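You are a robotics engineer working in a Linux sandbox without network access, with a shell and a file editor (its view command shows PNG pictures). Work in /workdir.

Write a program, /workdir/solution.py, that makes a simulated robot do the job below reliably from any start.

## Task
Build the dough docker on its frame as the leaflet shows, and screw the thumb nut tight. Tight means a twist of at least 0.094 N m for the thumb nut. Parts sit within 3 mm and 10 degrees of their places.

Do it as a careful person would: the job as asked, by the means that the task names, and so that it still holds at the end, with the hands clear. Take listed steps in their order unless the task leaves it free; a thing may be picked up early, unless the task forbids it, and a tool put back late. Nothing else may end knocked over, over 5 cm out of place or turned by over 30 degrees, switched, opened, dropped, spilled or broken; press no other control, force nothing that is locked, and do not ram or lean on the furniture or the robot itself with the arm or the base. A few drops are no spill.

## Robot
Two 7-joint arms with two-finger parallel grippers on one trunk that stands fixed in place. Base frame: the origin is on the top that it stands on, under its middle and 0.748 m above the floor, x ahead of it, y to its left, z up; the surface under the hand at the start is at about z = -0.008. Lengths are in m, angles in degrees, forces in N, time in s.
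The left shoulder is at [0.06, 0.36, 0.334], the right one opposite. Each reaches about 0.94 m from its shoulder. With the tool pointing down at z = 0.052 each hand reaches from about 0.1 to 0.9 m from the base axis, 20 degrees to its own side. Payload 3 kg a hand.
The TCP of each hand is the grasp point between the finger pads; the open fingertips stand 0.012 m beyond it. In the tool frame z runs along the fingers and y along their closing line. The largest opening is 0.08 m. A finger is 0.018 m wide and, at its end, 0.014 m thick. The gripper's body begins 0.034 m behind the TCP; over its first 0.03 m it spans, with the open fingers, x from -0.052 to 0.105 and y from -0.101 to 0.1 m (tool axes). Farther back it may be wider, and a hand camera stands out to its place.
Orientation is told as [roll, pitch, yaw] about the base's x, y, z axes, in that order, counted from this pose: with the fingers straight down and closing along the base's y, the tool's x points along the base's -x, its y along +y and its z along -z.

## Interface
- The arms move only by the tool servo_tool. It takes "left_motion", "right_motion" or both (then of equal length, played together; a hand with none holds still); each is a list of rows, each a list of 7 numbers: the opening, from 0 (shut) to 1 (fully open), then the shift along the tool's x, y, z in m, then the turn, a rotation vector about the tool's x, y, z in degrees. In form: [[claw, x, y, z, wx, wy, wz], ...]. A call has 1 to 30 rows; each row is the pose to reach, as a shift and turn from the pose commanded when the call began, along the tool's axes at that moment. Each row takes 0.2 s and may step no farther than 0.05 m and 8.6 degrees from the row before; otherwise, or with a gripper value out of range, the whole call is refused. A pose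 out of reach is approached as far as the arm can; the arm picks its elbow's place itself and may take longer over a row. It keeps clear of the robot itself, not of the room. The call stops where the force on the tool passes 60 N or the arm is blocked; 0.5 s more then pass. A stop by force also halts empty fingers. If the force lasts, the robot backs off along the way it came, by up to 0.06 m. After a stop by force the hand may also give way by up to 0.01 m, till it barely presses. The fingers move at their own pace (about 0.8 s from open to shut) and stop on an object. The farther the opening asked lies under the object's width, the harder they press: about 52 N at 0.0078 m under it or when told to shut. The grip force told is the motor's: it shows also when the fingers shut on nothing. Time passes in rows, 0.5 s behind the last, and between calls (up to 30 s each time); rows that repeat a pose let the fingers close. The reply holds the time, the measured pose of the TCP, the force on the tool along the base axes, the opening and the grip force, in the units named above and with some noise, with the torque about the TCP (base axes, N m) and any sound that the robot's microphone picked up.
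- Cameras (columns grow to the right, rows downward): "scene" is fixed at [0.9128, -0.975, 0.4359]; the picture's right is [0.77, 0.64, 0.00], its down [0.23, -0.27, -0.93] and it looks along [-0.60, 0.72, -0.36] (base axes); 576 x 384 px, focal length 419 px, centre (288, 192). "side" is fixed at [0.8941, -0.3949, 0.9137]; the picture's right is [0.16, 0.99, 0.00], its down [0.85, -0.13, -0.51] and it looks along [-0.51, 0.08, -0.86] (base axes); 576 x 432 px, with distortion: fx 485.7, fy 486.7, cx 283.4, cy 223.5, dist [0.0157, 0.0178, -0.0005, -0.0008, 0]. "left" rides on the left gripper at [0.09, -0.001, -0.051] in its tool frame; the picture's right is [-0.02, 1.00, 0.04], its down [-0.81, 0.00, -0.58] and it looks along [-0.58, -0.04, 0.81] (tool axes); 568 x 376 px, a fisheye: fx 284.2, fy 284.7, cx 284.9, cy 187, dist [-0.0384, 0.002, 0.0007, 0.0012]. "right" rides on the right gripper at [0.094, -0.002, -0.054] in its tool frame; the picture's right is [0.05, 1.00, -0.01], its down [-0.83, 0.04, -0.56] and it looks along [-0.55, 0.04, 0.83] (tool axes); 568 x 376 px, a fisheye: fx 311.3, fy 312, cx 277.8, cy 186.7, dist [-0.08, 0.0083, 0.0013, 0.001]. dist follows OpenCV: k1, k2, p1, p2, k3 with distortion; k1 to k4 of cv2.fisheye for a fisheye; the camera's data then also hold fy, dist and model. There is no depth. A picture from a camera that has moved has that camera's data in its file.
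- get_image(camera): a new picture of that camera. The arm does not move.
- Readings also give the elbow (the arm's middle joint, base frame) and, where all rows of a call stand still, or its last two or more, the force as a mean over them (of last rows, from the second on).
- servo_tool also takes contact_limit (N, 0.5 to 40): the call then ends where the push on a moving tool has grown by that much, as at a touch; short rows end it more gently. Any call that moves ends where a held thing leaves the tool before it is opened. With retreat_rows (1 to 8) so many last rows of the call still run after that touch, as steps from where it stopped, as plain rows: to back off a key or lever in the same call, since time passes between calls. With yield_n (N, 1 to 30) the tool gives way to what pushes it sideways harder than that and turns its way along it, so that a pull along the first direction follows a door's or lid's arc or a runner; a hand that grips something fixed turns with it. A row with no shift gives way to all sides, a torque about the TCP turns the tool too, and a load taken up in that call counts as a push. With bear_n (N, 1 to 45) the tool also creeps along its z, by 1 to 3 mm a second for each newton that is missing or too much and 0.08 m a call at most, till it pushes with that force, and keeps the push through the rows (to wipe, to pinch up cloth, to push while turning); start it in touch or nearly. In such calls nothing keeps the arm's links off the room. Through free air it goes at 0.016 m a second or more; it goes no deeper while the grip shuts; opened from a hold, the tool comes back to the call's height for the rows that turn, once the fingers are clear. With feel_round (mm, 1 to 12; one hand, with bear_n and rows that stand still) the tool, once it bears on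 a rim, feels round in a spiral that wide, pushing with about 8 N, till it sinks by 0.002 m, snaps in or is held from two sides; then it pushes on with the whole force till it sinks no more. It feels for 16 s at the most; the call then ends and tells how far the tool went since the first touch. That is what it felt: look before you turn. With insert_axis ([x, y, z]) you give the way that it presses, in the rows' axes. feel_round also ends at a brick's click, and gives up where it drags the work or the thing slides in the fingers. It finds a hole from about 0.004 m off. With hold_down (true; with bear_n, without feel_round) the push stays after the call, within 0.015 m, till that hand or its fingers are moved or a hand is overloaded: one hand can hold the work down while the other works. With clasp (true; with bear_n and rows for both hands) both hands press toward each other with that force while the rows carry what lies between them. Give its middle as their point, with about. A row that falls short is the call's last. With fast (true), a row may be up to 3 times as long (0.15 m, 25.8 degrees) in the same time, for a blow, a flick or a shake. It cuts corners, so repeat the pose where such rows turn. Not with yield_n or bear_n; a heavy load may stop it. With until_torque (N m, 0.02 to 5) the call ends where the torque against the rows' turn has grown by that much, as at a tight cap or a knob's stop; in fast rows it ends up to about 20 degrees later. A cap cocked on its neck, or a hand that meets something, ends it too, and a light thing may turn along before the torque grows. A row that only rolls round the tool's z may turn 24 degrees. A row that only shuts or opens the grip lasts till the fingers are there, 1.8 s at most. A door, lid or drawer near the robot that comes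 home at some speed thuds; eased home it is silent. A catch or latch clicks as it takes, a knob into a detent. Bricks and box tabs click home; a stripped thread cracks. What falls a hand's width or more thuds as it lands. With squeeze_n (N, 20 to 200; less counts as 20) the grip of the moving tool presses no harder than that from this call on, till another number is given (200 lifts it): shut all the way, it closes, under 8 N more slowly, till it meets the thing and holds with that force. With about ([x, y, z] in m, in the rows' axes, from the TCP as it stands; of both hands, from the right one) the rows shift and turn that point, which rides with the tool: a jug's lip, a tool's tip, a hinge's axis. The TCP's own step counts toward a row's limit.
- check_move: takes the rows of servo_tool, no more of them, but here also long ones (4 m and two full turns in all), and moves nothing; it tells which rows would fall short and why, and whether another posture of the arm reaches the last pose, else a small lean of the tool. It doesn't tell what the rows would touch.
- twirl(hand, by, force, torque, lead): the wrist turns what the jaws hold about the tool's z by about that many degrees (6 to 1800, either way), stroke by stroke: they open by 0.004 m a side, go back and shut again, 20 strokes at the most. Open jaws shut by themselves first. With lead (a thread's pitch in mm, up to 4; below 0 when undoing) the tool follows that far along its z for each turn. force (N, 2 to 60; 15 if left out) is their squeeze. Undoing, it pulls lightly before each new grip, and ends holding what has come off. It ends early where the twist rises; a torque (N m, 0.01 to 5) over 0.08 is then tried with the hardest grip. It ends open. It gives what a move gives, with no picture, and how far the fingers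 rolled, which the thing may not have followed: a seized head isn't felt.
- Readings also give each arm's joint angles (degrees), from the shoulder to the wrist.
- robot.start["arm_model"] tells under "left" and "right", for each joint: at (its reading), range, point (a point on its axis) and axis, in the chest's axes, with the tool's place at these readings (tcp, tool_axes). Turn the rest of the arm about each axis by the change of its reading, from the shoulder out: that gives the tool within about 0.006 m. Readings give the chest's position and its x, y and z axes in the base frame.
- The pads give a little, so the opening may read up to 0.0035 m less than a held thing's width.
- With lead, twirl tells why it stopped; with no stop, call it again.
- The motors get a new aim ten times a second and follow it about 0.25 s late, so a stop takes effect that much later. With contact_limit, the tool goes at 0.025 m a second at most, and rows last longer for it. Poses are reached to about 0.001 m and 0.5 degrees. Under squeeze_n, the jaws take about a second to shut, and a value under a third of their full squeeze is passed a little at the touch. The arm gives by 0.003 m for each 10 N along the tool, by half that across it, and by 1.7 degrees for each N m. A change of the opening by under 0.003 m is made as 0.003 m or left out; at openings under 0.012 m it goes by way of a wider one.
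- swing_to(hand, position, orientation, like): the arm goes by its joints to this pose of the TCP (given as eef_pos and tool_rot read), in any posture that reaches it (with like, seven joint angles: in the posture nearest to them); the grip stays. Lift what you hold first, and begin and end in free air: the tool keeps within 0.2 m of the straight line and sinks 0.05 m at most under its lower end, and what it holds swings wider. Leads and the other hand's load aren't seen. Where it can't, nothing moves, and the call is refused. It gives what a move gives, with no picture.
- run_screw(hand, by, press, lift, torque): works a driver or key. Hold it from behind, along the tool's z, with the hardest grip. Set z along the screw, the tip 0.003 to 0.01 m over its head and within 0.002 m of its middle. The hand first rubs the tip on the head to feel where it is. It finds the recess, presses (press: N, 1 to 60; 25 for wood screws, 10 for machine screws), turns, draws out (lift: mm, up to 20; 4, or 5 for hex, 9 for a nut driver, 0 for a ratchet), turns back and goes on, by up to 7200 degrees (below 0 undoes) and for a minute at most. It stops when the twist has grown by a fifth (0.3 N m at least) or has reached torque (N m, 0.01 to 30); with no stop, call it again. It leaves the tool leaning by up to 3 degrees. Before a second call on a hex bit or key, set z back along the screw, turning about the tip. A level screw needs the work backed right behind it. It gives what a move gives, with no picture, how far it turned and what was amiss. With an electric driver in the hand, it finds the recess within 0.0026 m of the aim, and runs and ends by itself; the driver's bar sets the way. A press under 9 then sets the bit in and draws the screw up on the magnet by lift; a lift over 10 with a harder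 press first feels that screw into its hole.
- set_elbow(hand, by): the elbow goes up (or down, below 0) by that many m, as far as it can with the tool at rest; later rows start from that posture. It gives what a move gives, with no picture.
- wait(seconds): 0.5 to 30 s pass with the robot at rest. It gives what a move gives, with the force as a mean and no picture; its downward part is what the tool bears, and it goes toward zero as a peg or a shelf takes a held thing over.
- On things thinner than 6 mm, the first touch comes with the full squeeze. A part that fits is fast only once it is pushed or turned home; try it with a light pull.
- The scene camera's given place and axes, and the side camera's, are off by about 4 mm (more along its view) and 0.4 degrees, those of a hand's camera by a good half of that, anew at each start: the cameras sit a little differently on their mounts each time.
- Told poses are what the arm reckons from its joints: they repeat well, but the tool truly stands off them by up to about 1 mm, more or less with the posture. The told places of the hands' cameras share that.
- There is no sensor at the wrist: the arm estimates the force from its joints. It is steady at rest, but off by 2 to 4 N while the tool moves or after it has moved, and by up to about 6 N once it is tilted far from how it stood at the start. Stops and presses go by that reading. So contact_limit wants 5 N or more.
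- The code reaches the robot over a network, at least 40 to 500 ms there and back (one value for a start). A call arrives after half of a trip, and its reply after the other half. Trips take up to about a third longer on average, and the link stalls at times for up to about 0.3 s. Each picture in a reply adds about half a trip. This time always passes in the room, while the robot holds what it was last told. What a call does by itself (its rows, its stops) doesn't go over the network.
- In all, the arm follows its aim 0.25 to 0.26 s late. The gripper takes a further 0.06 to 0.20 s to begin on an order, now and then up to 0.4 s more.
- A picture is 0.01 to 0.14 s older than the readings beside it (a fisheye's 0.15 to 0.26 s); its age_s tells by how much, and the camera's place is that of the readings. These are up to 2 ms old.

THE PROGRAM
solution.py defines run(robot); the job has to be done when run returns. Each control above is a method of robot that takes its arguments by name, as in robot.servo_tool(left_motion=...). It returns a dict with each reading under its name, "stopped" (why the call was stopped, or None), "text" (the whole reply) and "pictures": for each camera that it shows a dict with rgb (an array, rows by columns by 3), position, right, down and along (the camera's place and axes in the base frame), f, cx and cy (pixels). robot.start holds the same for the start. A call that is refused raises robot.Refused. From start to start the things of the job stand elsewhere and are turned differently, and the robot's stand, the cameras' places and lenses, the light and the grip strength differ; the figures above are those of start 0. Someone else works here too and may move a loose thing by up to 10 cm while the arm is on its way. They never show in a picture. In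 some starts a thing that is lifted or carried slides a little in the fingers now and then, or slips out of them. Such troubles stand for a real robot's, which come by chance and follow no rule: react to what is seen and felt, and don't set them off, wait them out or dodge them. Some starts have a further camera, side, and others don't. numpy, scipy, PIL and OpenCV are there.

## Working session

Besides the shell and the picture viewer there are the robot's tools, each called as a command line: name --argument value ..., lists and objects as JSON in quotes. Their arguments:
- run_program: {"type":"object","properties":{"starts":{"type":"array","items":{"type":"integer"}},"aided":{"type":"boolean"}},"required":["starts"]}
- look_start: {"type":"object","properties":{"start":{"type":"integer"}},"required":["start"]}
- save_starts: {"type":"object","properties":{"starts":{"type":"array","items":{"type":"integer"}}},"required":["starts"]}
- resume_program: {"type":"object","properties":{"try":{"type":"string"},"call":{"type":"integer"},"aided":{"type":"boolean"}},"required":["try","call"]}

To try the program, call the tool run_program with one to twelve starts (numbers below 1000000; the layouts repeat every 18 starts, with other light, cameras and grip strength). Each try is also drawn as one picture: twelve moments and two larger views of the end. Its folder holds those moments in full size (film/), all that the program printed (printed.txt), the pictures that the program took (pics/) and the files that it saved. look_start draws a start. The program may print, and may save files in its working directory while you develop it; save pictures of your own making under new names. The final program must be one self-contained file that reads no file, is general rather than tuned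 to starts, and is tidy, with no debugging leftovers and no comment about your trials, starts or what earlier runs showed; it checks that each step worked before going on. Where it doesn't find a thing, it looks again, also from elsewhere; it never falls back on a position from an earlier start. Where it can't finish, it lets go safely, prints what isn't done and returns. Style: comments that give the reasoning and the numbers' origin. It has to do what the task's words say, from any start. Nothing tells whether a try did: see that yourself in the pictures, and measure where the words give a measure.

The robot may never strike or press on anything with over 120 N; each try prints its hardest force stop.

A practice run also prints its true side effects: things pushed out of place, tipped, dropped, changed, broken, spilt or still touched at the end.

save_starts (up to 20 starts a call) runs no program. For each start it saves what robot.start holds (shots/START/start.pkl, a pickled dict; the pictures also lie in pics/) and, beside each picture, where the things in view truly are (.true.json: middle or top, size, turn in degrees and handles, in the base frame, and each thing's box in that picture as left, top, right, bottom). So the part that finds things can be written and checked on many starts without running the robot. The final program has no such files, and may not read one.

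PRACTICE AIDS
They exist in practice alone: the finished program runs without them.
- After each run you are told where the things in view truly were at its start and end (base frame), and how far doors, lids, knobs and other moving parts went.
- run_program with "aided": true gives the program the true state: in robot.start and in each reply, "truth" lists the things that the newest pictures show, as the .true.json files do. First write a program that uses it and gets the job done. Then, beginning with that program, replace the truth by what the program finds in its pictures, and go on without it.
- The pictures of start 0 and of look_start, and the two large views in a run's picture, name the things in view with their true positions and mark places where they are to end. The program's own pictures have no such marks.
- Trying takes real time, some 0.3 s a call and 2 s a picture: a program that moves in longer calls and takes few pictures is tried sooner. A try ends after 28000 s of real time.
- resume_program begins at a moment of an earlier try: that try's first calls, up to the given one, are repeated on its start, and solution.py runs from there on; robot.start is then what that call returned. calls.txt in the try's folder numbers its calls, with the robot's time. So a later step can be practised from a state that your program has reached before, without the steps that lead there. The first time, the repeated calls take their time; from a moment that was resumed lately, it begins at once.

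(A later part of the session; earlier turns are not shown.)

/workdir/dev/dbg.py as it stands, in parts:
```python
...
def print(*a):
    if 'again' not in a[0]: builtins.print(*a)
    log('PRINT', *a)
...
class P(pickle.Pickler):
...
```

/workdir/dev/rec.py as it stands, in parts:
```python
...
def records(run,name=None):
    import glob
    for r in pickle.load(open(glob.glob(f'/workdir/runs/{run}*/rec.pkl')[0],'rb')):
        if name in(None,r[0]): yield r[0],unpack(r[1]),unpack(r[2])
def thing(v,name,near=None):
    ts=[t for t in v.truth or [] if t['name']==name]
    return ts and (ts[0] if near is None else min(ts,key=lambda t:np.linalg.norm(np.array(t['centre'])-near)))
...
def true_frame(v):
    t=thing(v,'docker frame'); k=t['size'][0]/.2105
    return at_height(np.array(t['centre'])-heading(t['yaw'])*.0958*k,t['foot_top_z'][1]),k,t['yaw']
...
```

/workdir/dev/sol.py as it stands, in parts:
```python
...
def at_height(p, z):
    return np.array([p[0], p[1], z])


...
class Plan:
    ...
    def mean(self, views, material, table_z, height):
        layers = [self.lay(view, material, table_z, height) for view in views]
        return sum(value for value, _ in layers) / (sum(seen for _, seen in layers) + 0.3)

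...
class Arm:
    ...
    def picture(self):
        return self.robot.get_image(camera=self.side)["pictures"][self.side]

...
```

run_program --starts '[108,109,110,111,112,113,114,115,116,118,120,125]' --aided true

```text
start 108: the program ran to its end; ended at 724 s after 476 calls; force stops 0; side effects: pricker spacer is still touched; picture: runs/018_start108/film.png
truly, at the start (base frame, m): end bush middle [0.317, -0.448, -0.004], turned 95.0 degrees; spiked disc middle [0.587, -0.561, -0.003], turned 28.0 degrees; spacer middle [0.435, -0.219, -0.003], turned 34.0 degrees; spiked disc middle [0.279, 0.019, -0.003], turned -107.0 degrees; spacer middle [0.056, -0.202, -0.003], turned -129.0 degrees; spiked disc middle [0.154, 0.028, -0.003], turned -106.0 degrees; spacer middle [0.375, -0.415, -0.003], turned 46.0 degrees; spiked disc middle [0.546, -0.235, -0.003], turned -8.0 degrees; spacer middle [0.329, -0.361, -0.003], turned -158.0 degrees; spiked disc middle [0.364, -0.137, -0.003], turned 54.0 degrees; spacer middle [0.665, -0.52, -0.003], turned -127.0 degrees; spiked disc middle [0.281, -0.126, -0.003], turned -72.0 degrees; end bush middle [0.379, -0.311, -0.004], turned -104.0 degrees; thumb nut middle [0.217, -0.211, 0.002], turned -175.0 degrees; docker frame middle [0.438, -0.287, 0.083], turned -43.0 degrees; leaflet middle [0.687, -0.055, 0.125], turned -40.0 degrees
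truly, at the end (base frame, m): end bush middle [0.317, -0.448, -0.004], turned 95.0 degrees; spiked disc middle [0.587, -0.561, -0.003], turned 28.0 degrees; spacer middle [0.37, -0.222, 0.067], turned 63.0 degrees; spiked disc middle [0.37, -0.222, 0.097], turned -102.0 degrees; spacer middle [0.084, -0.172, 0.041], turned -129.0 degrees; spiked disc middle [0.37, -0.221, 0.118], turned -102.0 degrees; spacer middle [0.37, -0.222, 0.087], turned 45.0 degrees; spiked disc middle [0.37, -0.221, 0.077], turned -133.0 degrees; spacer middle [0.369, -0.222, 0.047], turned -155.0 degrees; spiked disc middle [0.369, -0.223, 0.037], turned 168.0 degrees; spacer middle [0.37, -0.221, 0.107], turned -121.0 degrees; spiked disc middle [0.369, -0.222, 0.057], turned -105.0 degrees; end bush middle [0.369, -0.222, 0.028], turned -111.0 degrees; thumb nut middle [0.217, -0.211, 0.002], turned -175.0 degrees; docker frame middle [0.438, -0.286, 0.083], turned -43.0 degrees
Not done: a spacer could not be fitted.

start 109: the program did not end by itself; ended at 85 s after 54 calls; force stops 0; side effects: none; picture: runs/018_start109/film.png
truly, at the start (base frame, m): end bush middle [0.175, 0.117, 0.002], turned -106.0 degrees; spiked disc middle [0.725, 0.427, 0.003], turned -64.0 degrees; spacer middle [0.313, 0.014, 0.003], turned -180.0 degrees; spiked disc middle [0.519, 0.343, 0.003], turned 88.0 degrees; spacer middle [0.103, 0.168, 0.003], turned 31.0 degrees; spiked disc middle [0.53, 0.244, 0.003], turned -141.0 degrees; spacer middle [0.246, -0.014, 0.003], turned 170.0 degrees; spiked disc middle [0.661, 0.165, 0.003], turned 172.0 degrees; spacer middle [0.293, 0.332, 0.003], turned -70.0 degrees; spiked disc middle [0.466, 0.458, 0.003], turned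 -84.0 degrees; spacer middle [0.248, 0.248, 0.003], turned -169.0 degrees; spiked disc middle [0.316, 0.253, 0.003], turned -135.0 degrees; end bush middle [0.446, 0.07, 0.002], turned -150.0 degrees; thumb nut middle [0.579, 0.321, 0.008], turned -76.0 degrees; leaflet middle [0.525, -0.121, 0.13], turned -150.0 degrees; docker frame middle [0.337, 0.117, 0.091], turned -141.0 degrees
truly, at the end (base frame, m): end bush middle [0.175, 0.117, 0.002], turned -106.0 degrees; spiked disc middle [0.725, 0.427, 0.003], turned -64.0 degrees; spacer middle [0.313, 0.014, 0.003], turned -180.0 degrees; spiked disc middle [0.519, 0.343, 0.003], turned 88.0 degrees; spacer middle [0.103, 0.168, 0.003], turned 31.0 degrees; spiked disc middle [0.53, 0.244, 0.003], turned -141.0 degrees; spacer middle [0.246, -0.014, 0.003], turned 170.0 degrees; spiked disc middle [0.661, 0.165, 0.003], turned 172.0 degrees; spacer middle [0.293, 0.332, 0.003], turned -70.0 degrees; spiked disc middle [0.466, 0.458, 0.003], turned -84.0 degrees; spacer middle [0.248, 0.248, 0.003], turned -169.0 degrees; spiked disc middle [0.316, 0.253, 0.003], turned -135.0 degrees; end bush middle [0.446, 0.07, 0.002], turned -150.0 degrees; thumb nut middle [0.579, 0.321, 0.008], turned -76.0 degrees; leaflet middle [0.525, -0.121, 0.13], turned -150.0 degrees

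start 110: the program ran to its end; ended at 344 s after 218 calls; force stops 0; side effects: pricker spacer is still touched; picture: runs/018_start110/film.png
truly, at the start (base frame, m): end bush middle [0.329, -0.065, 0.001], turned -99.0 degrees; spiked disc middle [0.273, -0.19, 0.002], turned -95.0 degrees; spacer middle [0.455, -0.154, 0.002], turned 7.0 degrees; spiked disc middle [0.441, 0.189, 0.002], turned -125.0 degrees; spacer middle [0.494, -0.43, 0.002], turned -27.0 degrees; spiked disc middle [0.118, -0.063, 0.002], turned -19.0 degrees; spacer middle [0.333, -0.488, 0.002], turned -8.0 degrees; spiked disc middle [0.451, -0.035, 0.002], turned -46.0 degrees; spacer middle [0.259, -0.269, 0.002], turned 104.0 degrees; spiked disc middle [0.533, -0.264, 0.002], turned -22.0 degrees; spacer middle [0.336, -0.436, 0.002], turned 48.0 degrees; spiked disc middle [0.265, -0.445, 0.002], turned 90.0 degrees; end bush middle [0.564, -0.155, 0.001], turned -12.0 degrees; thumb nut middle [0.517, 0.078, 0.007], turned 137.0 degrees; leaflet middle [0.715, -0.21, 0.124], turned -81.0 degrees; docker frame middle [0.399, -0.259, 0.088], turned -86.0 degrees
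truly, at the end (base frame, m): end bush middle [0.392, -0.164, 0.033], turned -101.0 degrees; spiked disc middle [0.393, -0.164, 0.042], turned 5.0 degrees; spacer middle [0.393, -0.164, 0.053], turned 21.0 degrees; spiked disc middle [0.441, 0.189, 0.002], turned -125.0 degrees; spacer middle [0.494, -0.43, 0.002], turned -27.0 degrees; spiked disc middle [0.118, -0.063, 0.002], turned -19.0 degrees; spacer middle [0.333, -0.488, 0.002], turned -8.0 degrees; spiked disc middle [0.393, -0.164, 0.063], turned -56.0 degrees; spacer middle [0.255, -0.228, 0.045], turned 104.0 degrees; spiked disc middle [0.533, -0.264, 0.002], turned -22.0 degrees; spacer middle [0.336, -0.436, 0.002], turned 48.0 degrees; spiked disc middle [0.265, -0.445, 0.002], turned 90.0 degrees; end bush middle [0.564, -0.155, 0.001], turned -12.0 degrees; thumb nut middle [0.517, 0.078, 0.007], turned 137.0 degrees; docker frame middle [0.4, -0.258, 0.088], turned -86.0 degrees
Not done: a spacer could not be fitted.

start 111: the program ran to its end; ended at 1797 s after 1347 calls; force stops 0; side effects: none; picture: runs/018_start111/film.png
truly, at the start (base frame, m): end bush middle [0.218, 0.135, -0.001], turned 149.0 degrees; spiked disc middle [0.645, 0.457, 0.0], turned -118.0 degrees; spacer middle [0.367, 0.244, 0.0], turned -59.0 degrees; spiked disc middle [0.683, 0.282, 0.0], turned 159.0 degrees; spacer middle [0.373, 0.058, 0.0], turned 126.0 degrees; spiked disc middle [0.54, 0.26, 0.0], turned -165.0 degrees; spacer middle [0.408, 0.103, 0.0], turned 130.0 degrees; spiked disc middle [0.58, 0.178, 0.0], turned -57.0 degrees; spacer middle [0.299, 0.224, 0.0], turned -132.0 degrees; spiked disc middle [0.333, 0.323, 0.0], turned -47.0 degrees; spacer middle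 [0.109, 0.135, 0.0], turned -137.0 degrees; spiked disc middle [0.431, 0.426, 0.0], turned -50.0 degrees; end bush middle [0.275, 0.01, -0.001], turned 23.0 degrees; thumb nut middle [0.182, 0.186, 0.006], turned 114.0 degrees; leaflet middle [0.61, -0.101, 0.118], turned -141.0 degrees; docker frame middle [0.362, 0.139, 0.088], turned -138.0 degrees
truly, at the end (base frame, m): end bush middle [0.43, 0.199, 0.032], turned 133.0 degrees; spiked disc middle [0.43, 0.198, 0.123], turned -134.0 degrees; spacer middle [0.43, 0.198, 0.052], turned -25.0 degrees; spiked disc middle [0.43, 0.198, 0.103], turned 168.0 degrees; spacer middle [0.43, 0.198, 0.113], turned 118.0 degrees; spiked disc middle [0.543, 0.259, 0.0], turned -165.0 degrees; spacer middle [0.431, 0.199, 0.072], turned 104.0 degrees; spiked disc middle [0.43, 0.199, 0.042], turned -19.0 degrees; spacer middle [0.431, 0.199, 0.093], turned -21.0 degrees; spiked disc middle [0.43, 0.199, 0.062], turned -44.0 degrees; spacer middle [0.43, 0.199, 0.134], turned -147.0 degrees; spiked disc middle [0.431, 0.199, 0.082], turned -46.0 degrees; end bush middle [0.275, 0.01, -0.001], turned 23.0 degrees; thumb nut middle [0.182, 0.186, 0.006], turned 114.0 degrees; docker frame middle [0.359, 0.135, 0.088], turned -138.0 degrees; leaflet middle [0.61, -0.101, 0.118], turned -141.0 degrees
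Not done: a spiked disc could not be fitted.

start 112: the program ran to its end; ended at 1367 s after 924 calls; force stops 0; side effects: none; picture: runs/018_start112/film.png
truly, at the start (base frame, m): end bush middle [0.451, -0.083, -0.002], turned 6.0 degrees; spiked disc middle [0.184, 0.006, -0.001], turned 31.0 degrees; spacer middle [0.547, -0.264, -0.001], turned 86.0 degrees; spiked disc middle [0.124, -0.188, -0.001], turned 106.0 degrees; spacer middle [0.713, -0.251, -0.001], turned 115.0 degrees; spiked disc middle [0.121, -0.08, -0.001], turned 76.0 degrees; spacer middle [0.262, -0.062, -0.001], turned 168.0 degrees; spiked disc middle [0.367, -0.025, -0.001], turned -29.0 degrees; spacer middle [0.194, -0.249, -0.001], turned -35.0 degrees; spiked disc middle [0.279, 0.144, -0.001], turned -33.0 degrees; spacer middle [0.568, -0.094, -0.001], turned 93.0 degrees; spiked disc middle [0.496, -0.363, -0.001], turned -66.0 degrees; end bush middle [0.489, -0.137, -0.002], turned -40.0 degrees; thumb nut middle [0.306, -0.232, 0.004], turned -21.0 degrees; docker frame middle [0.41, -0.194, 0.089], turned -49.0 degrees; leaflet middle [0.63, 0.081, 0.126], turned -48.0 degrees
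truly, at the end (base frame, m): end bush middle [0.344, -0.119, 0.032], turned 52.0 degrees; spiked disc middle [0.344, -0.119, 0.125], turned -48.0 degrees; spacer middle [0.344, -0.119, 0.114], turned 132.0 degrees; spiked disc middle [0.345, -0.119, 0.083], turned 101.0 degrees; spacer middle [0.344, -0.119, 0.135], turned 117.0 degrees; spiked disc middle [0.344, -0.119, 0.062], turned 132.0 degrees; spacer middle [0.344, -0.119, 0.052], turned 156.0 degrees; spiked disc middle [0.344, -0.119, 0.041], turned -48.0 degrees; spacer middle [0.344, -0.119, 0.072], turned -22.0 degrees; spiked disc middle [0.344, -0.119, 0.104], turned -48.0 degrees; spacer middle [0.344, -0.119, 0.093], turned 109.0 degrees; spiked disc middle [0.344, -0.119, 0.146], turned -48.0 degrees; end bush middle [0.344, -0.119, 0.155], turned -39.0 degrees; thumb nut middle [0.344, -0.119, 0.172], turned 144.0 degrees

start 113: the program ran to its end; ended at 113 s after 66 calls; force stops 0; side effects: pricker spacer is still touched; picture: runs/018_start113/film.png
truly, at the start (base frame, m): end bush middle [0.223, 0.008, -0.004], turned 17.0 degrees; spiked disc middle [0.586, 0.461, -0.002], turned 179.0 degrees; spacer middle [0.337, 0.251, -0.003], turned 37.0 degrees; spiked disc middle [0.487, 0.392, -0.002], turned 94.0 degrees; spacer middle [0.307, 0.035, -0.003], turned 119.0 degrees; spiked disc middle [0.38, 0.358, -0.002], turned -55.0 degrees; spacer middle [0.436, 0.175, -0.003], turned 90.0 degrees; spiked disc middle [0.457, 0.08, -0.002], turned 161.0 degrees; spacer middle [0.217, 0.289, -0.003], turned 33.0 degrees; spiked disc middle [0.469, 0.491, -0.002], turned -88.0 degrees; spacer middle [0.288, 0.346, -0.003], turned -145.0 degrees; spiked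 disc middle [0.186, 0.169, -0.002], turned 21.0 degrees; end bush middle [0.485, 0.183, -0.004], turned 92.0 degrees; thumb nut middle [0.388, 0.046, 0.003], turned -55.0 degrees; leaflet middle [0.565, -0.042, 0.128], turned -131.0 degrees; docker frame middle [0.321, 0.148, 0.091], turned -133.0 degrees
truly, at the end (base frame, m): end bush middle [0.223, 0.008, -0.004], turned 17.0 degrees; spiked disc middle [0.586, 0.461, -0.002], turned 179.0 degrees; spacer middle [0.328, 0.345, -0.003], turned 37.0 degrees; spiked disc middle [0.487, 0.392, -0.002], turned 94.0 degrees; spacer middle [0.307, 0.035, -0.003], turned 119.0 degrees; spiked disc middle [0.38, 0.358, -0.002], turned -55.0 degrees; spacer middle [0.445, 0.167, 0.054], turned 90.0 degrees; spiked disc middle [0.457, 0.08, -0.002], turned 161.0 degrees; spacer middle [0.217, 0.289, -0.003], turned 33.0 degrees; spiked disc middle [0.469, 0.491, -0.002], turned -88.0 degrees; spacer middle [0.288, 0.346, -0.003], turned -145.0 degrees; spiked disc middle [0.186, 0.169, -0.002], turned 21.0 degrees; end bush middle [0.485, 0.183, -0.004], turned 92.0 degrees; thumb nut middle [0.388, 0.046, 0.003], turned -55.0 degrees; docker frame middle [0.321, 0.148, 0.091], turned -133.0 degrees; leaflet middle [0.565, -0.042, 0.128], turned -131.0 degrees
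Not done: a end bush could not be fitted.

start 114: the program ran to its end; ended at 1141 s after 732 calls; force stops 0; side effects: none; picture: runs/018_start114/film.png
truly, at the start (base frame, m): end bush middle [0.383, -0.454, -0.002], turned 99.0 degrees; spiked disc middle [0.174, 0.102, -0.001], turned 66.0 degrees; spacer middle [0.312, -0.329, -0.001], turned 130.0 degrees; spiked disc middle [0.315, -0.08, -0.001], turned -141.0 degrees; spacer middle [0.461, -0.086, -0.001], turned 135.0 degrees; spiked disc middle [0.143, -0.025, -0.001], turned -175.0 degrees; spacer middle [0.589, -0.328, -0.001], turned -135.0 degrees; spiked disc middle [0.255, -0.413, -0.001], turned -36.0 degrees; spacer middle [0.566, -0.192, -0.001], turned 76.0 degrees; spiked disc middle [0.24, -0.102, -0.001], turned 174.0 degrees; spacer middle [0.521, -0.167, -0.001], turned -31.0 degrees; spiked disc middle [0.189, -0.225, -0.001], turned -77.0 degrees; end bush middle [0.44, -0.198, -0.002], turned 1.0 degrees; thumb nut middle [0.585, -0.246, 0.005], turned -158.0 degrees; leaflet middle [0.658, -0.019, 0.127], turned -49.0 degrees; docker frame middle [0.399, -0.226, 0.09], turned -45.0 degrees
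truly, at the end (base frame, m): end bush middle [0.331, -0.154, 0.157], turned 114.0 degrees; spiked disc middle [0.33, -0.155, 0.105], turned 45.0 degrees; spacer middle [0.33, -0.156, 0.073], turned -167.0 degrees; spiked disc middle [0.331, -0.155, 0.126], turned -105.0 degrees; spacer middle [0.33, -0.155, 0.052], turned 134.0 degrees; spiked disc middle [0.33, -0.155, 0.063], turned 105.0 degrees; spacer middle [0.331, -0.154, 0.137], turned -90.0 degrees; spiked disc middle [0.331, -0.155, 0.084], turned 15.0 degrees; spacer middle [0.331, -0.155, 0.116], turned 89.0 degrees; spiked disc middle [0.329, -0.156, 0.042], turned -151.0 degrees; spacer middle [0.33, -0.155, 0.095], turned -51.0 degrees; spiked disc middle [0.331, -0.154, 0.147], turned -106.0 degrees; end bush middle [0.33, -0.156, 0.032], turned 47.0 degrees; thumb nut middle [0.332, -0.154, 0.175], turned -93.0 degrees

start 115: the program ran to its end; ended at 21 s after 15 calls; force stops 0; side effects: none; picture: runs/018_start115/film.png
truly, at the start (base frame, m): end bush middle [0.431, -0.022, -0.005], turned -165.0 degrees; spiked disc middle [0.239, 0.538, -0.004], turned -101.0 degrees; spacer middle [0.28, -0.037, -0.004], turned -90.0 degrees; spiked disc middle [0.261, 0.649, -0.004], turned 152.0 degrees; spacer middle [0.373, -0.056, -0.004], turned -168.0 degrees; spiked disc middle [0.271, 0.444, -0.004], turned 152.0 degrees; spacer middle [0.376, 0.059, -0.004], turned 31.0 degrees; spiked disc middle [0.505, 0.434, -0.004], turned -81.0 degrees; spacer middle [0.487, 0.176, -0.004], turned 30.0 degrees; spiked disc middle [0.526, 0.285, -0.004], turned -161.0 degrees; spacer middle [0.291, 0.07, -0.004], turned 159.0 degrees; spiked disc middle [0.462, 0.588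, -0.004], turned -171.0 degrees; end bush middle [0.332, 0.371, -0.005], turned 37.0 degrees; thumb nut middle [0.252, 0.289, 0.001], turned 9.0 degrees; docker frame middle [0.392, 0.247, 0.08], turned -96.0 degrees
truly, at the end (base frame, m): end bush middle [0.431, -0.022, -0.005], turned -165.0 degrees; spiked disc middle [0.239, 0.538, -0.004], turned -101.0 degrees; spacer middle [0.28, -0.037, -0.004], turned -90.0 degrees; spiked disc middle [0.261, 0.649, -0.004], turned 152.0 degrees; spacer middle [0.373, -0.056, -0.004], turned -168.0 degrees; spiked disc middle [0.271, 0.444, -0.004], turned 152.0 degrees; spacer middle [0.376, 0.059, -0.004], turned 31.0 degrees; spiked disc middle [0.505, 0.434, -0.004], turned -81.0 degrees; spacer middle [0.487, 0.176, -0.004], turned 30.0 degrees; spiked disc middle [0.526, 0.285, -0.004], turned -161.0 degrees; spacer middle [0.291, 0.07, -0.004], turned 159.0 degrees; spiked disc middle [0.462, 0.588, -0.004], turned -171.0 degrees; end bush middle [0.332, 0.371, -0.005], turned 37.0 degrees; thumb nut middle [0.252, 0.289, 0.001], turned 9.0 degrees; docker frame middle [0.392, 0.247, 0.08], turned -96.0 degrees
Not done: a hand's camera does not show its fingers.

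start 116: the program ran to its end; ended at 825 s after 585 calls; force stops 0; side effects: none; picture: runs/018_start116/film.png
truly, at the start (base frame, m): end bush middle [0.432, 0.37, 0.001], turned -96.0 degrees; spiked disc middle [0.765, 0.302, 0.003], turned 68.0 degrees; spacer middle [0.209, 0.026, 0.002], turned 125.0 degrees; spiked disc middle [0.657, 0.245, 0.003], turned -48.0 degrees; spacer middle [0.577, 0.323, 0.002], turned 161.0 degrees; spiked disc middle [0.467, 0.054, 0.003], turned 168.0 degrees; spacer middle [0.314, 0.017, 0.002], turned -97.0 degrees; spiked disc middle [0.184, 0.178, 0.003], turned 65.0 degrees; spacer middle [0.018, 0.144, 0.002], turned 124.0 degrees; spiked disc middle [0.409, 0.004, 0.003], turned 139.0 degrees; spacer middle [0.332, -0.035, 0.002], turned 68.0 degrees; spiked disc middle [0.466, 0.45, 0.003], turned 38.0 degrees; end bush middle [0.263, 0.038, 0.001], turned -10.0 degrees; thumb nut middle [0.378, 0.263, 0.008], turned -163.0 degrees; leaflet middle [0.632, -0.068, 0.131], turned -139.0 degrees; docker frame middle [0.363, 0.125, 0.086], turned -141.0 degrees
truly, at the end (base frame, m): end bush middle [0.434, 0.181, 0.033], turned -110.0 degrees; spiked disc middle [0.765, 0.302, 0.003], turned 68.0 degrees; spacer middle [0.435, 0.179, 0.11], turned 171.0 degrees; spiked disc middle [0.434, 0.18, 0.08], turned -51.0 degrees; spacer middle [0.434, 0.18, 0.071], turned 159.0 degrees; spiked disc middle [0.434, 0.18, 0.042], turned -140.0 degrees; spacer middle [0.434, 0.18, 0.051], turned 69.0 degrees; spiked disc middle [0.434, 0.179, 0.1], turned 99.0 degrees; spacer middle [0.018, 0.144, 0.002], turned 124.0 degrees; spiked disc middle [0.434, 0.18, 0.061], turned 159.0 degrees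; spacer middle [0.434, 0.18, 0.09], turned 117.0 degrees; spiked disc middle [0.435, 0.179, 0.119], turned 39.0 degrees; end bush middle [0.263, 0.038, 0.001], turned -10.0 degrees; thumb nut middle [0.378, 0.263, 0.008], turned -163.0 degrees
Not done: a spacer could not be fitted.

start 118: the program ran to its end; ended at 98 s after 56 calls; force stops 0; side effects: pricker bush is still touched; picture: runs/018_start118/film.png
truly, at the start (base frame, m): end bush middle [0.631, -0.223, -0.005], turned -17.0 degrees; spiked disc middle [0.161, 0.105, -0.004], turned -129.0 degrees; spacer middle [0.423, -0.067, -0.004], turned -44.0 degrees; spiked disc middle [0.096, 0.172, -0.004], turned 131.0 degrees; spacer middle [0.349, -0.36, -0.004], turned -136.0 degrees; spiked disc middle [0.144, -0.01, -0.004], turned 174.0 degrees; spacer middle [0.348, 0.022, -0.004], turned -32.0 degrees; spiked disc middle [0.47, -0.128, -0.004], turned -13.0 degrees; spacer middle [0.388, 0.072, -0.004], turned 176.0 degrees; spiked disc middle [0.46, -0.018, -0.004], turned 10.0 degrees; spacer middle [0.37, -0.274, -0.004], turned 176.0 degrees; spiked disc middle [0.302, -0.152, -0.004], turned 44.0 degrees; end bush middle [0.226, -0.09, -0.005], turned -70.0 degrees; thumb nut middle [0.453, -0.346, 0.001], turned -22.0 degrees; leaflet middle [0.632, 0.048, 0.115], turned -36.0 degrees; docker frame middle [0.347, -0.112, 0.08], turned -47.0 degrees
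truly, at the end (base frame, m): end bush middle [0.631, -0.223, -0.005], turned -17.0 degrees; spiked disc middle [0.161, 0.105, -0.004], turned -129.0 degrees; spacer middle [0.423, -0.067, -0.004], turned -44.0 degrees; spiked disc middle [0.096, 0.172, -0.004], turned 131.0 degrees; spacer middle [0.349, -0.36, -0.004], turned -136.0 degrees; spiked disc middle [0.144, -0.01, -0.004], turned 174.0 degrees; spacer middle [0.348, 0.022, -0.004], turned -32.0 degrees; spiked disc middle [0.47, -0.128, -0.004], turned -13.0 degrees; spacer middle [0.388, 0.072, -0.004], turned 176.0 degrees; spiked disc middle [0.46, -0.018, -0.004], turned 10.0 degrees; spacer middle [0.37, -0.274, -0.004], turned 176.0 degrees; spiked disc middle [0.302, -0.152, -0.004], turned 44.0 degrees; end bush middle [0.226, -0.091, 0.056], turned -69.0 degrees; thumb nut middle [0.453, -0.346, 0.001], turned -22.0 degrees; docker frame middle [0.347, -0.112, 0.08], turned -47.0 degrees; leaflet middle [0.632, 0.048, 0.115], turned -36.0 degrees
Not done: a end bush could not be fitted.

start 120: the program ran to its end; ended at 465 s after 265 calls; force stops 0; side effects: pricker disc is still touched; picture: runs/018_start120/film.png
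truly, at the start (base frame, m): end bush middle [0.253, -0.247, 0.001], turned 1.0 degrees; spiked disc middle [0.139, 0.0, 0.003], turned 120.0 degrees; spacer middle [0.558, -0.48, 0.002], turned 31.0 degrees; spiked disc middle [0.052, -0.204, 0.003], turned 55.0 degrees; spacer middle [0.535, -0.359, 0.002], turned 104.0 degrees; spiked disc middle [0.633, -0.473, 0.003], turned -177.0 degrees; spacer middle [0.474, -0.108, 0.002], turned 155.0 degrees; spiked disc middle [0.495, -0.241, 0.003], turned 13.0 degrees; spacer middle [0.416, -0.077, 0.002], turned -113.0 degrees; spiked disc middle [0.281, -0.343, 0.003], turned -21.0 degrees; spacer middle [0.318, -0.163, 0.002], turned -150.0 degrees; spiked disc middle [0.659, -0.38, 0.003], turned 71.0 degrees; end bush middle [0.2, -0.075, 0.001], turned 147.0 degrees; thumb nut middle [0.425, -0.181, 0.008], turned -86.0 degrees; docker frame middle [0.416, -0.311, 0.089], turned -50.0 degrees; leaflet middle [0.627, -0.02, 0.123], turned -49.0 degrees
truly, at the end (base frame, m): end bush middle [0.356, -0.238, 0.034], turned -58.0 degrees; spiked disc middle [0.139, 0.0, 0.003], turned 120.0 degrees; spacer middle [0.558, -0.48, 0.002], turned 31.0 degrees; spiked disc middle [0.068, -0.18, 0.055], turned 55.0 degrees; spacer middle [0.535, -0.359, 0.002], turned 104.0 degrees; spiked disc middle [0.633, -0.473, 0.003], turned -177.0 degrees; spacer middle [0.474, -0.108, 0.002], turned 155.0 degrees; spiked disc middle [0.356, -0.238, 0.063], turned 9.0 degrees; spacer middle [0.356, -0.237, 0.074], turned -150.0 degrees; spiked disc middle [0.356, -0.237, 0.043], turned 100.0 degrees; spacer middle [0.355, -0.238, 0.053], turned -164.0 degrees; spiked disc middle [0.659, -0.38, 0.003], turned 71.0 degrees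; end bush middle [0.2, -0.075, 0.001], turned 147.0 degrees; thumb nut middle [0.425, -0.181, 0.008], turned -86.0 degrees; docker frame middle [0.416, -0.31, 0.089], turned -51.0 degrees
Not done: a spiked disc could not be fitted.

start 125: the program ran to its end; ended at 1279 s after 701 calls; force stops 0; side effects: none; picture: runs/018_start125/film.png
truly, at the start (base frame, m): end bush middle [0.595, -0.143, -0.002], turned 83.0 degrees; spiked disc middle [0.217, 0.017, 0.0], turned -38.0 degrees; spacer middle [0.44, -0.44, -0.001], turned -106.0 degrees; spiked disc middle [0.351, -0.105, 0.0], turned 17.0 degrees; spacer middle [0.646, -0.39, -0.001], turned 107.0 degrees; spiked disc middle [0.146, -0.106, 0.0], turned 116.0 degrees; spacer middle [0.427, -0.138, -0.001], turned 108.0 degrees; spiked disc middle [0.462, -0.055, 0.0], turned 149.0 degrees; spacer middle [0.473, -0.401, -0.001], turned 38.0 degrees; spiked disc middle [0.317, -0.26, 0.0], turned -135.0 degrees; spacer middle [0.707, -0.296, -0.001], turned -99.0 degrees; spiked disc middle [0.194, -0.349, 0.0], turned -124.0 degrees; end bush middle [0.558, -0.324, -0.002], turned -132.0 degrees; thumb nut middle [0.563, -0.195, 0.005], turned -3.0 degrees; leaflet middle [0.664, 0.037, 0.119], turned -48.0 degrees; docker frame middle [0.463, -0.223, 0.09], turned -39.0 degrees
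truly, at the end (base frame, m): end bush middle [0.386, -0.16, 0.033], turned 104.0 degrees; spiked disc middle [0.388, -0.159, 0.126], turned -41.0 degrees; spacer middle [0.387, -0.16, 0.094], turned -105.0 degrees; spiked disc middle [0.387, -0.16, 0.084], turned -99.0 degrees; spacer middle [0.388, -0.159, 0.136], turned 151.0 degrees; spiked disc middle [0.387, -0.16, 0.105], turned 81.0 degrees; spacer middle [0.387, -0.16, 0.053], turned 109.0 degrees; spiked disc middle [0.387, -0.16, 0.063], turned 140.0 degrees; spacer middle [0.387, -0.16, 0.074], turned 37.0 degrees; spiked disc middle [0.386, -0.16, 0.042], turned -163.0 degrees; spacer middle [0.387, -0.159, 0.115], turned -98.0 degrees; spiked disc middle [0.388, -0.159, 0.147], turned 51.0 degrees; end bush middle [0.388, -0.158, 0.156], turned 174.0 degrees; thumb nut middle [0.388, -0.159, 0.174], turned -61.0 degrees
```

```bash
cd /workdir/runs; for d in 018_*; do echo "== $d $(tail -2 $d/log.txt | tr '\n' ' ')"; grep PRINT $d/log.txt | sed 's/^\[[0-9 ]*\] PRINT //' | sort | uniq -c | sort -rn | head -8; done; tail -12 018_start109/log.txt | cut -c1-200; tail -5 018_start109/printed.txt
```

```text
== 018_start108 [476 724] worst elbow (0.218, 22) [476 724] END real 1184 cpu 366 
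     39 Trying again: there is no room to set a part down.
      5 Trying again: a spiked disc did not go onto the axle.
      5 Trying again: a spacer did not go onto the axle.
      1 Not done: a spacer could not be fitted.
== 018_start109 [50 80]   ELBOW right 0.147 [80.5, -48.3, -26.6, 136.7, -19.4, 88.6, -63.6] [51 82]   swing 
      1 Looking again: the leaflet was not seen.
== 018_start110 [218 344] worst elbow (0.145, 120) [218 344] END real 702 cpu 338 
     39 Trying again: there is no room to set a part down.
      1 Trying again: a spiked disc is no longer where it was.
      1 Trying again: a spiked disc has slid in the fingers.
      1 Not done: a spacer could not be fitted.
== 018_start111 [1347 1797] worst elbow (0.291, 1054) [1347 1797] END real 2706 cpu 147 
     38 Trying again: the fingers did not get down beside a spiked disc.
     28 Trying again: a spacer did not go onto the axle.
     17 Trying again: a spiked disc did not go onto the axle.
      3 Trying again: what looked like a spiked disc has another outline.
      1 Not done: a spiked disc could not be fitted.
== 018_start112 [924 1367] worst elbow (0.17, 892) [924 1367] END real 2592 cpu 88 
     22 Trying again: a spiked disc did not go onto the axle.
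     10 Trying again: a end bush did not go onto the axle.
      2 Trying again: a spiked disc has slid in the fingers.
      1 Trying again: the fingers did not close on a spiked disc as they should.
== 018_start113 [66 113] worst elbow (0.147, 32) [66 113] END real 193 cpu 38 
     38 Trying again: there is no room to set a part down.
      1 Trying again: a spacer is no longer where it was.
      1 Not done: a end bush could not be fitted.
== 018_start114 [732 1141] worst elbow (0.132, 699) [732 1141] END real 1910 cpu 83 
      8 Trying again: a spiked disc did not go onto the axle.
      4 Trying again: a spacer did not go onto the axle.
      2 Trying again: no hand can get at a spiked disc.
      1 Trying again: the fingers did not close on a spiked disc as they should.
      1 Trying again: no grip on a spiked disc could be settled on.
== 018_start115 [15 20] worst elbow (0.105, 10) [15 20] END real 21 cpu 2 
      1 Not done: a hand's camera does not show its fingers.
== 018_start116 [585 824] worst elbow (0.242, 545) [585 824] END real 1013 cpu 101 
     40 Trying again: no hand can get at a spacer.
      5 Trying again: a spiked disc did not go onto the axle.
      2 Trying again: a spacer did not go onto the axle.
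      1 Not done: a spacer could not be fitted.
== 018_start118 [56 98] worst elbow (0.191, 45) [56 98] END real 178 cpu 30 
     39 Trying again: the right hand has no way to the axle.
      1 Not done: a end bush could not be fitted.
== 018_start120 [265 465] worst elbow (0.201, 252) [265 465] END real 838 cpu 350 
     39 Trying again: there is no room to set a part down.
      2 Trying again: a spiked disc is no longer where it was.
      2 Trying again: a spiked disc did not go onto the axle.
      1 Trying again: a spacer did not go onto the axle.
      1 Not done: a spiked disc could not be fitted.
== 018_start125 [701 1279] worst elbow (0.107, 21) [701 1279] END real 2168 cpu 78 
      9 Trying again: a spiked disc did not go onto the axle.
      1 Trying again: a spacer is no longer where it was.
      1 Trying again: a spacer did not go onto the axle.
[11 14]   swing
[22 29]   swing
[25 32] PRINT Looking again: the leaflet was not seen.
[31 48]   ELBOW left 0.177 [-71.4, -51.5, 31.0, 136.2, 23.9, 90.9, 49.0]
[32 50]   swing
[36 56]   ELBOW left 0.157 [17.5, -49.4, -28.1, 136.7, -20.8, 89.2, -62.1]
[37 58]   swing
[40 62]   swing
[45 72]   ELBOW right 0.18 [-6.0, -51.7, 31.3, 136.2, 23.9, 90.8, 48.8]
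[46 74]   swing
[50 80]   ELBOW right 0.147 [80.5, -48.3, -26.6, 136.7, -19.4, 88.6, -63.6]
[51 82]   swing
```

```bash
cd /workdir/runs; for s in 108 112; do echo == $s; grep -v "  swing$\|ELBOW" 018_start$s/log.txt | grep -B4 "did not go onto" | head -25 | cut -c1-210 | sed "s/servo_tool {'contact_limit'//"; done; tail -3 018_start109/calls.txt; ls 018_start109; cat 018_start109/printed.txt; dmesg 2>/dev/null | tail -3; free -m
```

```text
== 108
[258 422]   : 6} [ 374.5 -415.2    4. ] F [-0.6, -1.0, 0.0] T [0.06, -0.06, 0.08] w 0.0325 touch
[267 432] held [ 339.8 -206.1  195.1] k 0.943 share 0.63 spacer true-fit [ 0.2  1.1 -0.1] tilt 0 exp [ 0.  -0.  13.3] got [ 0.3 -0.1 13.3] rot [ 0.2 -0.2  0. ]
[267 432] tip [ 371.  -220.3  162.8] k 0.966 share 0.61 true-fit [-1.2 -2.1  1.2] k 0.974 dyaw -0.0 tilt 1
[270 438]   : 6} [ 371.1 -220.2  174.3] F [-0.7, -2.1, 0.4] T [0.09, 0.08, 0.08] w 0.0182 touch
[271 440] PRINT Trying again: a spacer did not go onto the axle.
[276 443] held [ 402.  -237.6  195.2] k 0.939 share 0.65 spacer true-fit [ 1.   0.6 -0.2] tilt 0 exp [ 0.  -0.  13.3] got [ 0.6 -0.3 13.3] rot [-0.3  0.3  0. ]
[276 443] tip [ 371.5 -220.   162.4] k 0.966 share 0.59 true-fit [-1.8 -2.4  1.6] k 0.974 dyaw -0.0 tilt 1
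[279 449]   : 6} [ 371.7 -219.5  176. ] F [0.1, -1.5, 1.4] T [0.06, 0.02, 0.14] w 0.0182 touch
[280 451] PRINT Trying again: a spacer did not go onto the axle.
--
[301 481]   : 6} [279.2  17.8   4.1] F [0.5, -0.7, -0.3] T [0.04, 0.09, 0.08] w 0.0661 touch
[310 491] held [ 400.7 -238.2  194. ] k 0.961 share 0.40 spiked disc true-fit [0.3 1.2 0. ] tilt 0 dyaw -0.1 exp [-0.  -0.  13.2] got [ 0.8 -0.1 13.2] rot [-0.   0.8  0. ]
[310 491] tip [ 370.8 -220.4  163. ] k 0.966 share 0.67 true-fit [-1. -2.  1.] k 0.974 dyaw -0.0 tilt 1
[313 498]   : 6} [ 371.3 -219.3  175.5] F [-0.1, -1.1, 2.0] T [-0.01, -0.05, 0.12] w 0.0486 touch
[314 499] PRINT Trying again: a spiked disc did not go onto the axle.
[319 502] held [ 402.  -238.   194.7] k 0.965 share 0.37 spiked disc true-fit [0.  1.  0.3] tilt 0 dyaw 0.9 exp [-0.  -0.  13.2] got [ 0.8 -0.4 13.2] rot [-0.1  0.6 -0.4]
[319 502] tip [ 371.1 -220.   162.4] k 0.966 share 0.64 true-fit [-1.4 -2.4  1.6] k 0.974 dyaw -0.0 tilt 1
[322 509]   : 6} [ 371.  -219.6  175.4] F [-0.1, -1.8, -0.1] T [0.07, 0.02, 0.08] w 0.0486 touch
[323 510] PRINT Trying again: a spiked disc did not go onto the axle.
[328 513] held [ 402.7 -236.8  194.3] k 0.968 share 0.38 spiked disc true-fit [ 0.3  0.8 -0.3] tilt 0 dyaw -0.0 exp [-0.  -0.  13.2] got [ 0.8 -0.3 13.2] rot [ 0.4 -0.3  0.4]
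[328 513] tip [ 371.2 -220.2  162.6] k 0.966 share 0.66 true-fit [-1.4 -2.2  1.4] k 0.974 dyaw -0.0 tilt 1
[331 520]   : 6} [ 371.  -219.5  175.5] F [-0.4, -2.3, 1.5] T [0.22, -0.1, 0.08] w 0.0486 touch
[332 521] PRINT Trying again: a spiked disc did not go onto the axle.
--
[353 553]   : 6} [ 664.9 -520.3    3.9] F [0.9, -1.2, -0.2] T [0.11, 0.01, 0.1] w 0.0325 touch
== 112
[360 529]   : 6} [184.1  96.4   4.9] F [-1.1, 0.7, 0.3] T [-0.15, -0.13, 0.08] w 0.0658 touch
[371 542] held [ 382.2 -120.8  203.4] k 1.000 share 0.42 spiked disc true-fit [-0.2  1.8 -0.4] tilt 0 dyaw 0.8 exp [ 0.6 -0.  13.2] got [ 0.8  0.1 13.2] rot [-0.2  0.5 -1.2]
[371 542] tip [ 346.9 -117.6  171.6] k 1.018 share 0.60 true-fit [-0.8 -1.9  2.4] k 1.017 dyaw -0.0 tilt 1
[374 548]   : 6} [ 347.1 -116.6  185. ] F [0.2, -0.9, 3.0] T [0.13, 0.08, -0.1] w 0.0507 touch
[375 549] PRINT Trying again: a spiked disc did not go onto the axle.
[380 551] held [ 311.6 -116.2  203.9] k 1.007 share 0.45 spiked disc true-fit [0.4 1.2 0.1] tilt 0 dyaw 0.1 exp [ 0.6 -0.  13.2] got [ 0.9  0.3 13.2] rot [ 0.4 -0.3  0. ]
[380 551] tip [ 347.3 -117.2  171.3] k 1.018 share 0.55 true-fit [-1.2 -2.3  2.7] k 1.017 dyaw -0.0 tilt 1
[383 557]   : 6} [ 347.7 -117.4  184.1] F [0.3, 0.8, 1.2] T [-0.13, 0.08, -0.01] w 0.0507 touch
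[384 558] PRINT Trying again: a spiked disc did not go onto the axle.
[389 561] held [ 312.1 -115.   202.9] k 1.007 share 0.44 spiked disc true-fit [0.9 1.  0.1] tilt 0 dyaw -0.8 exp [ 0.6 -0.  13.2] got [ 1.   0.3 13.2] rot [0.8 0.5 0.4]
[389 561] tip [ 346.9 -118.   172.2] k 1.018 share 0.55 true-fit [-0.8 -1.5  1.8] k 1.017 dyaw -0.0 tilt 1
[392 567]   : 6} [ 347.3 -117.6  183.7] F [-1.3, -0.8, -0.3] T [-0.02, -0.09, 0.14] w 0.0507 touch
[393 568] PRINT Trying again: a spiked disc did not go onto the axle.
[398 570] held [ 311.4 -116.1  204.4] k 1.004 share 0.43 spiked disc true-fit [ 0.6  2.1 -0.4] tilt 0 dyaw -0.8 exp [ 0.6 -0.  13.2] got [ 1.3  0.3 13.2] rot [0.6 0.5 0.4]
[398 570] tip [ 347.  -117.5  171.5] k 1.018 share 0.55 true-fit [-0.9 -2.   2.5] k 1.017 dyaw -0.0 tilt 1
[401 577]   : 6} [ 347.5 -117.   184.2] F [-0.7, -1.6, 0.7] T [0.11, 0.01, 0.18] w 0.0507 touch
[402 578] PRINT Trying again: a spiked disc did not go onto the axle.
[407 580] held [ 311.4 -115.6  203.4] k 1.003 share 0.42 spiked disc true-fit [-0.4  1.6 -0.4] tilt 0 dyaw 1.2 exp [ 0.6 -0.  13.2] got [ 0.9  0.1 13.2] rot [-0.4  0.5 -1.4]
[407 580] tip [ 346.9 -116.9  170.9] k 1.018 share 0.59 true-fit [-0.8 -2.6  3.1] k 1.017 dyaw -0.0 tilt 1
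[410 586]   : 6} [ 347.3 -116.9  184.5] F [1.1, 0.4, 0.6] T [-0.15, 0.04, 0.0] w 0.0507 touch
[411 588] PRINT Trying again: a spiked disc did not go onto the axle.
[416 590] held [ 311.3 -115.   202.6] k 1.004 share 0.40 spiked disc true-fit [0.7 2.  0.4] tilt 0 dyaw 0.4 exp [ 0.6 -0.  13.2] got [ 1.   0.1 13.2] rot [0.6 0.1 0.1]
[416 590] tip [ 346.9 -117.6  171.6] k 1.018 share 0.57 true-fit [-0.8 -1.9  2.4] k 1.017 dyaw -0.0 tilt 1
[419 596]   : 6} [ 347.2 -116.5  184.9] F [-0.8, 0.5, 0.8] T [-0.14, -0.19, 0.12] w 0.0507 touch
[420 598] PRINT Trying again: a spiked disc did not go onto the axle.
52 81.9 s get_image
53 84.9 s servo_tool
54 85.0 s get_image
calls.txt
film
film.png
log.txt
pics
printed.txt
solution.py
               total        used        free      shared  buff/cache   available
Mem:            3983         316        3710          13         163        3667
Swap:              0           0           0
```

```bash
cd /workdir/dev; cat > t_lag.py <<'E'
from rec import *
np.set_printoptions(precision=2)
for s in (108,110,111,112,114,116,120,125):
    out=[];H=[];ages=[];P=[]
    for n,a,fit in records('018_start%d'%s):
        if n=='measure_tip':
            v0,v1=a[0]; m=[(np.array(v.picture['position'])-v.tcp)@v.tool for v in (v0,v1)]; sg=np.sign((v1.tcp-v0.tcp)@v1.tool[:,1])
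            t,k,_=true_frame(v1); out.append([*((fit.place-t)@v1.tool),sg*m[1][1],sg]); ages.append(v1.picture['age_s'])
        if n=='measure_held':
            v=a[0]; t=thing(v,a[1].name,fit.place); H.append([*((fit.place-at_height(t['centre'],t['foot_top_z'][0]))@v.tool),((fit.place-v.tcp)@v.tool-a[2])[0],fit.scale/1e3])
        if n=='measure_part' and fit.share>.4:
            v=a[0]; t=thing(v,a[1].kind.name,fit.place); P.append([*((fit.place-at_height(t['centre'],t['foot_top_z'][0]))@v.tool),fit.scale/1e3])
    o=np.array(out); print(s,len(o),'tip',np.median(o[:,:3],0)*1e3,'settle %.2f'%((o[o[:,4]>0,3].mean()+o[o[:,4]<0,3].mean())/2*1e3),'age %.2f'%np.mean(ages),'held',np.median(H,0)*1e3/[1,1,1,1,k],'part',np.median(P,0)*1e3/[1,1,1,k],'off',v.offset*1e3)
E
python3 t_lag.py; grep -h get_image -B1 ../runs/018_start1{08,10,11,12}/calls.txt | sed -n '1,3p'; for s in 108 110 111 112 114 116 120 125; do awk '/check_move/{if(p){n++; t+=$2-q}} {p=($4=="check_move"); q=$2} /get_image/{m++; g+=$2-r} {r=$2} END{printf "%.2f ", g/m}' ../runs/018_start$s/calls.txt; done
```

```text
108 20 tip [-2.34 -0.04  1.1 ] settle 0.02 age 0.20 held [ 0.7  -0.09 -0.04  0.54  0.98] part [ 0.16 -0.05  0.48  1.  ] off [ 2.23 -1.81  2.26]
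110 4 tip [-1.05 -0.39  1.19] settle -0.10 age 0.23 held [ 0.22 -0.47  0.41  0.81  0.99] part [-0.37 -0.25  0.46  1.  ] off [ 1.43 -0.14 -0.22]
111 56 tip [-0.71  1.73  2.05] settle -0.10 age 0.23 held [ 1.36  0.63 -0.01  0.71  0.97] part [ 0.36 -1.24  0.5   1.  ] off [-1.33 -2.32  2.09]
112 46 tip [-1.98 -0.71  2.41] settle 0.12 age 0.17 held [1.27 0.21 0.13 0.51 0.98] part [0.67 0.06 1.7  1.  ] off [1.13 2.2  1.76]
114 26 tip [-1.57 -1.05  1.41] settle 0.17 age 0.24 held [ 0.77 -0.15 -0.17  0.61  0.99] part [ 0.07 -0.41  0.21  1.  ] off [ 1.08 -0.03  0.99]
116 17 tip [-1.44  0.4   1.95] settle 0.03 age 0.23 held [ 1.09 -0.17 -0.56  0.59  0.97] part [ 0.85 -0.18 -0.9   0.99] off [-0.18 -0.65  3.11]
120 8 tip [-1.27  0.08  1.48] settle -0.13 age 0.19 held [ 0.5   0.02 -0.38  0.77  0.98] part [ 0.03 -0.05 -0.3   1.  ] off [ 1.29 -0.57 -2.87]
125 24 tip [-2.58 -0.35  1.06] settle 0.00 age 0.20 held [ 0.52 -0.18 -0.18  0.68  0.98] part [ 0.04 -0.09 -0.39  1.  ] off [-0.73  1.23  1.9 ]
1 0.1 s get_image
2 0.4 s get_image
3 0.7 s get_image
0.20 0.18 0.11 0.06 0.11 0.11 0.40 0.27 
```

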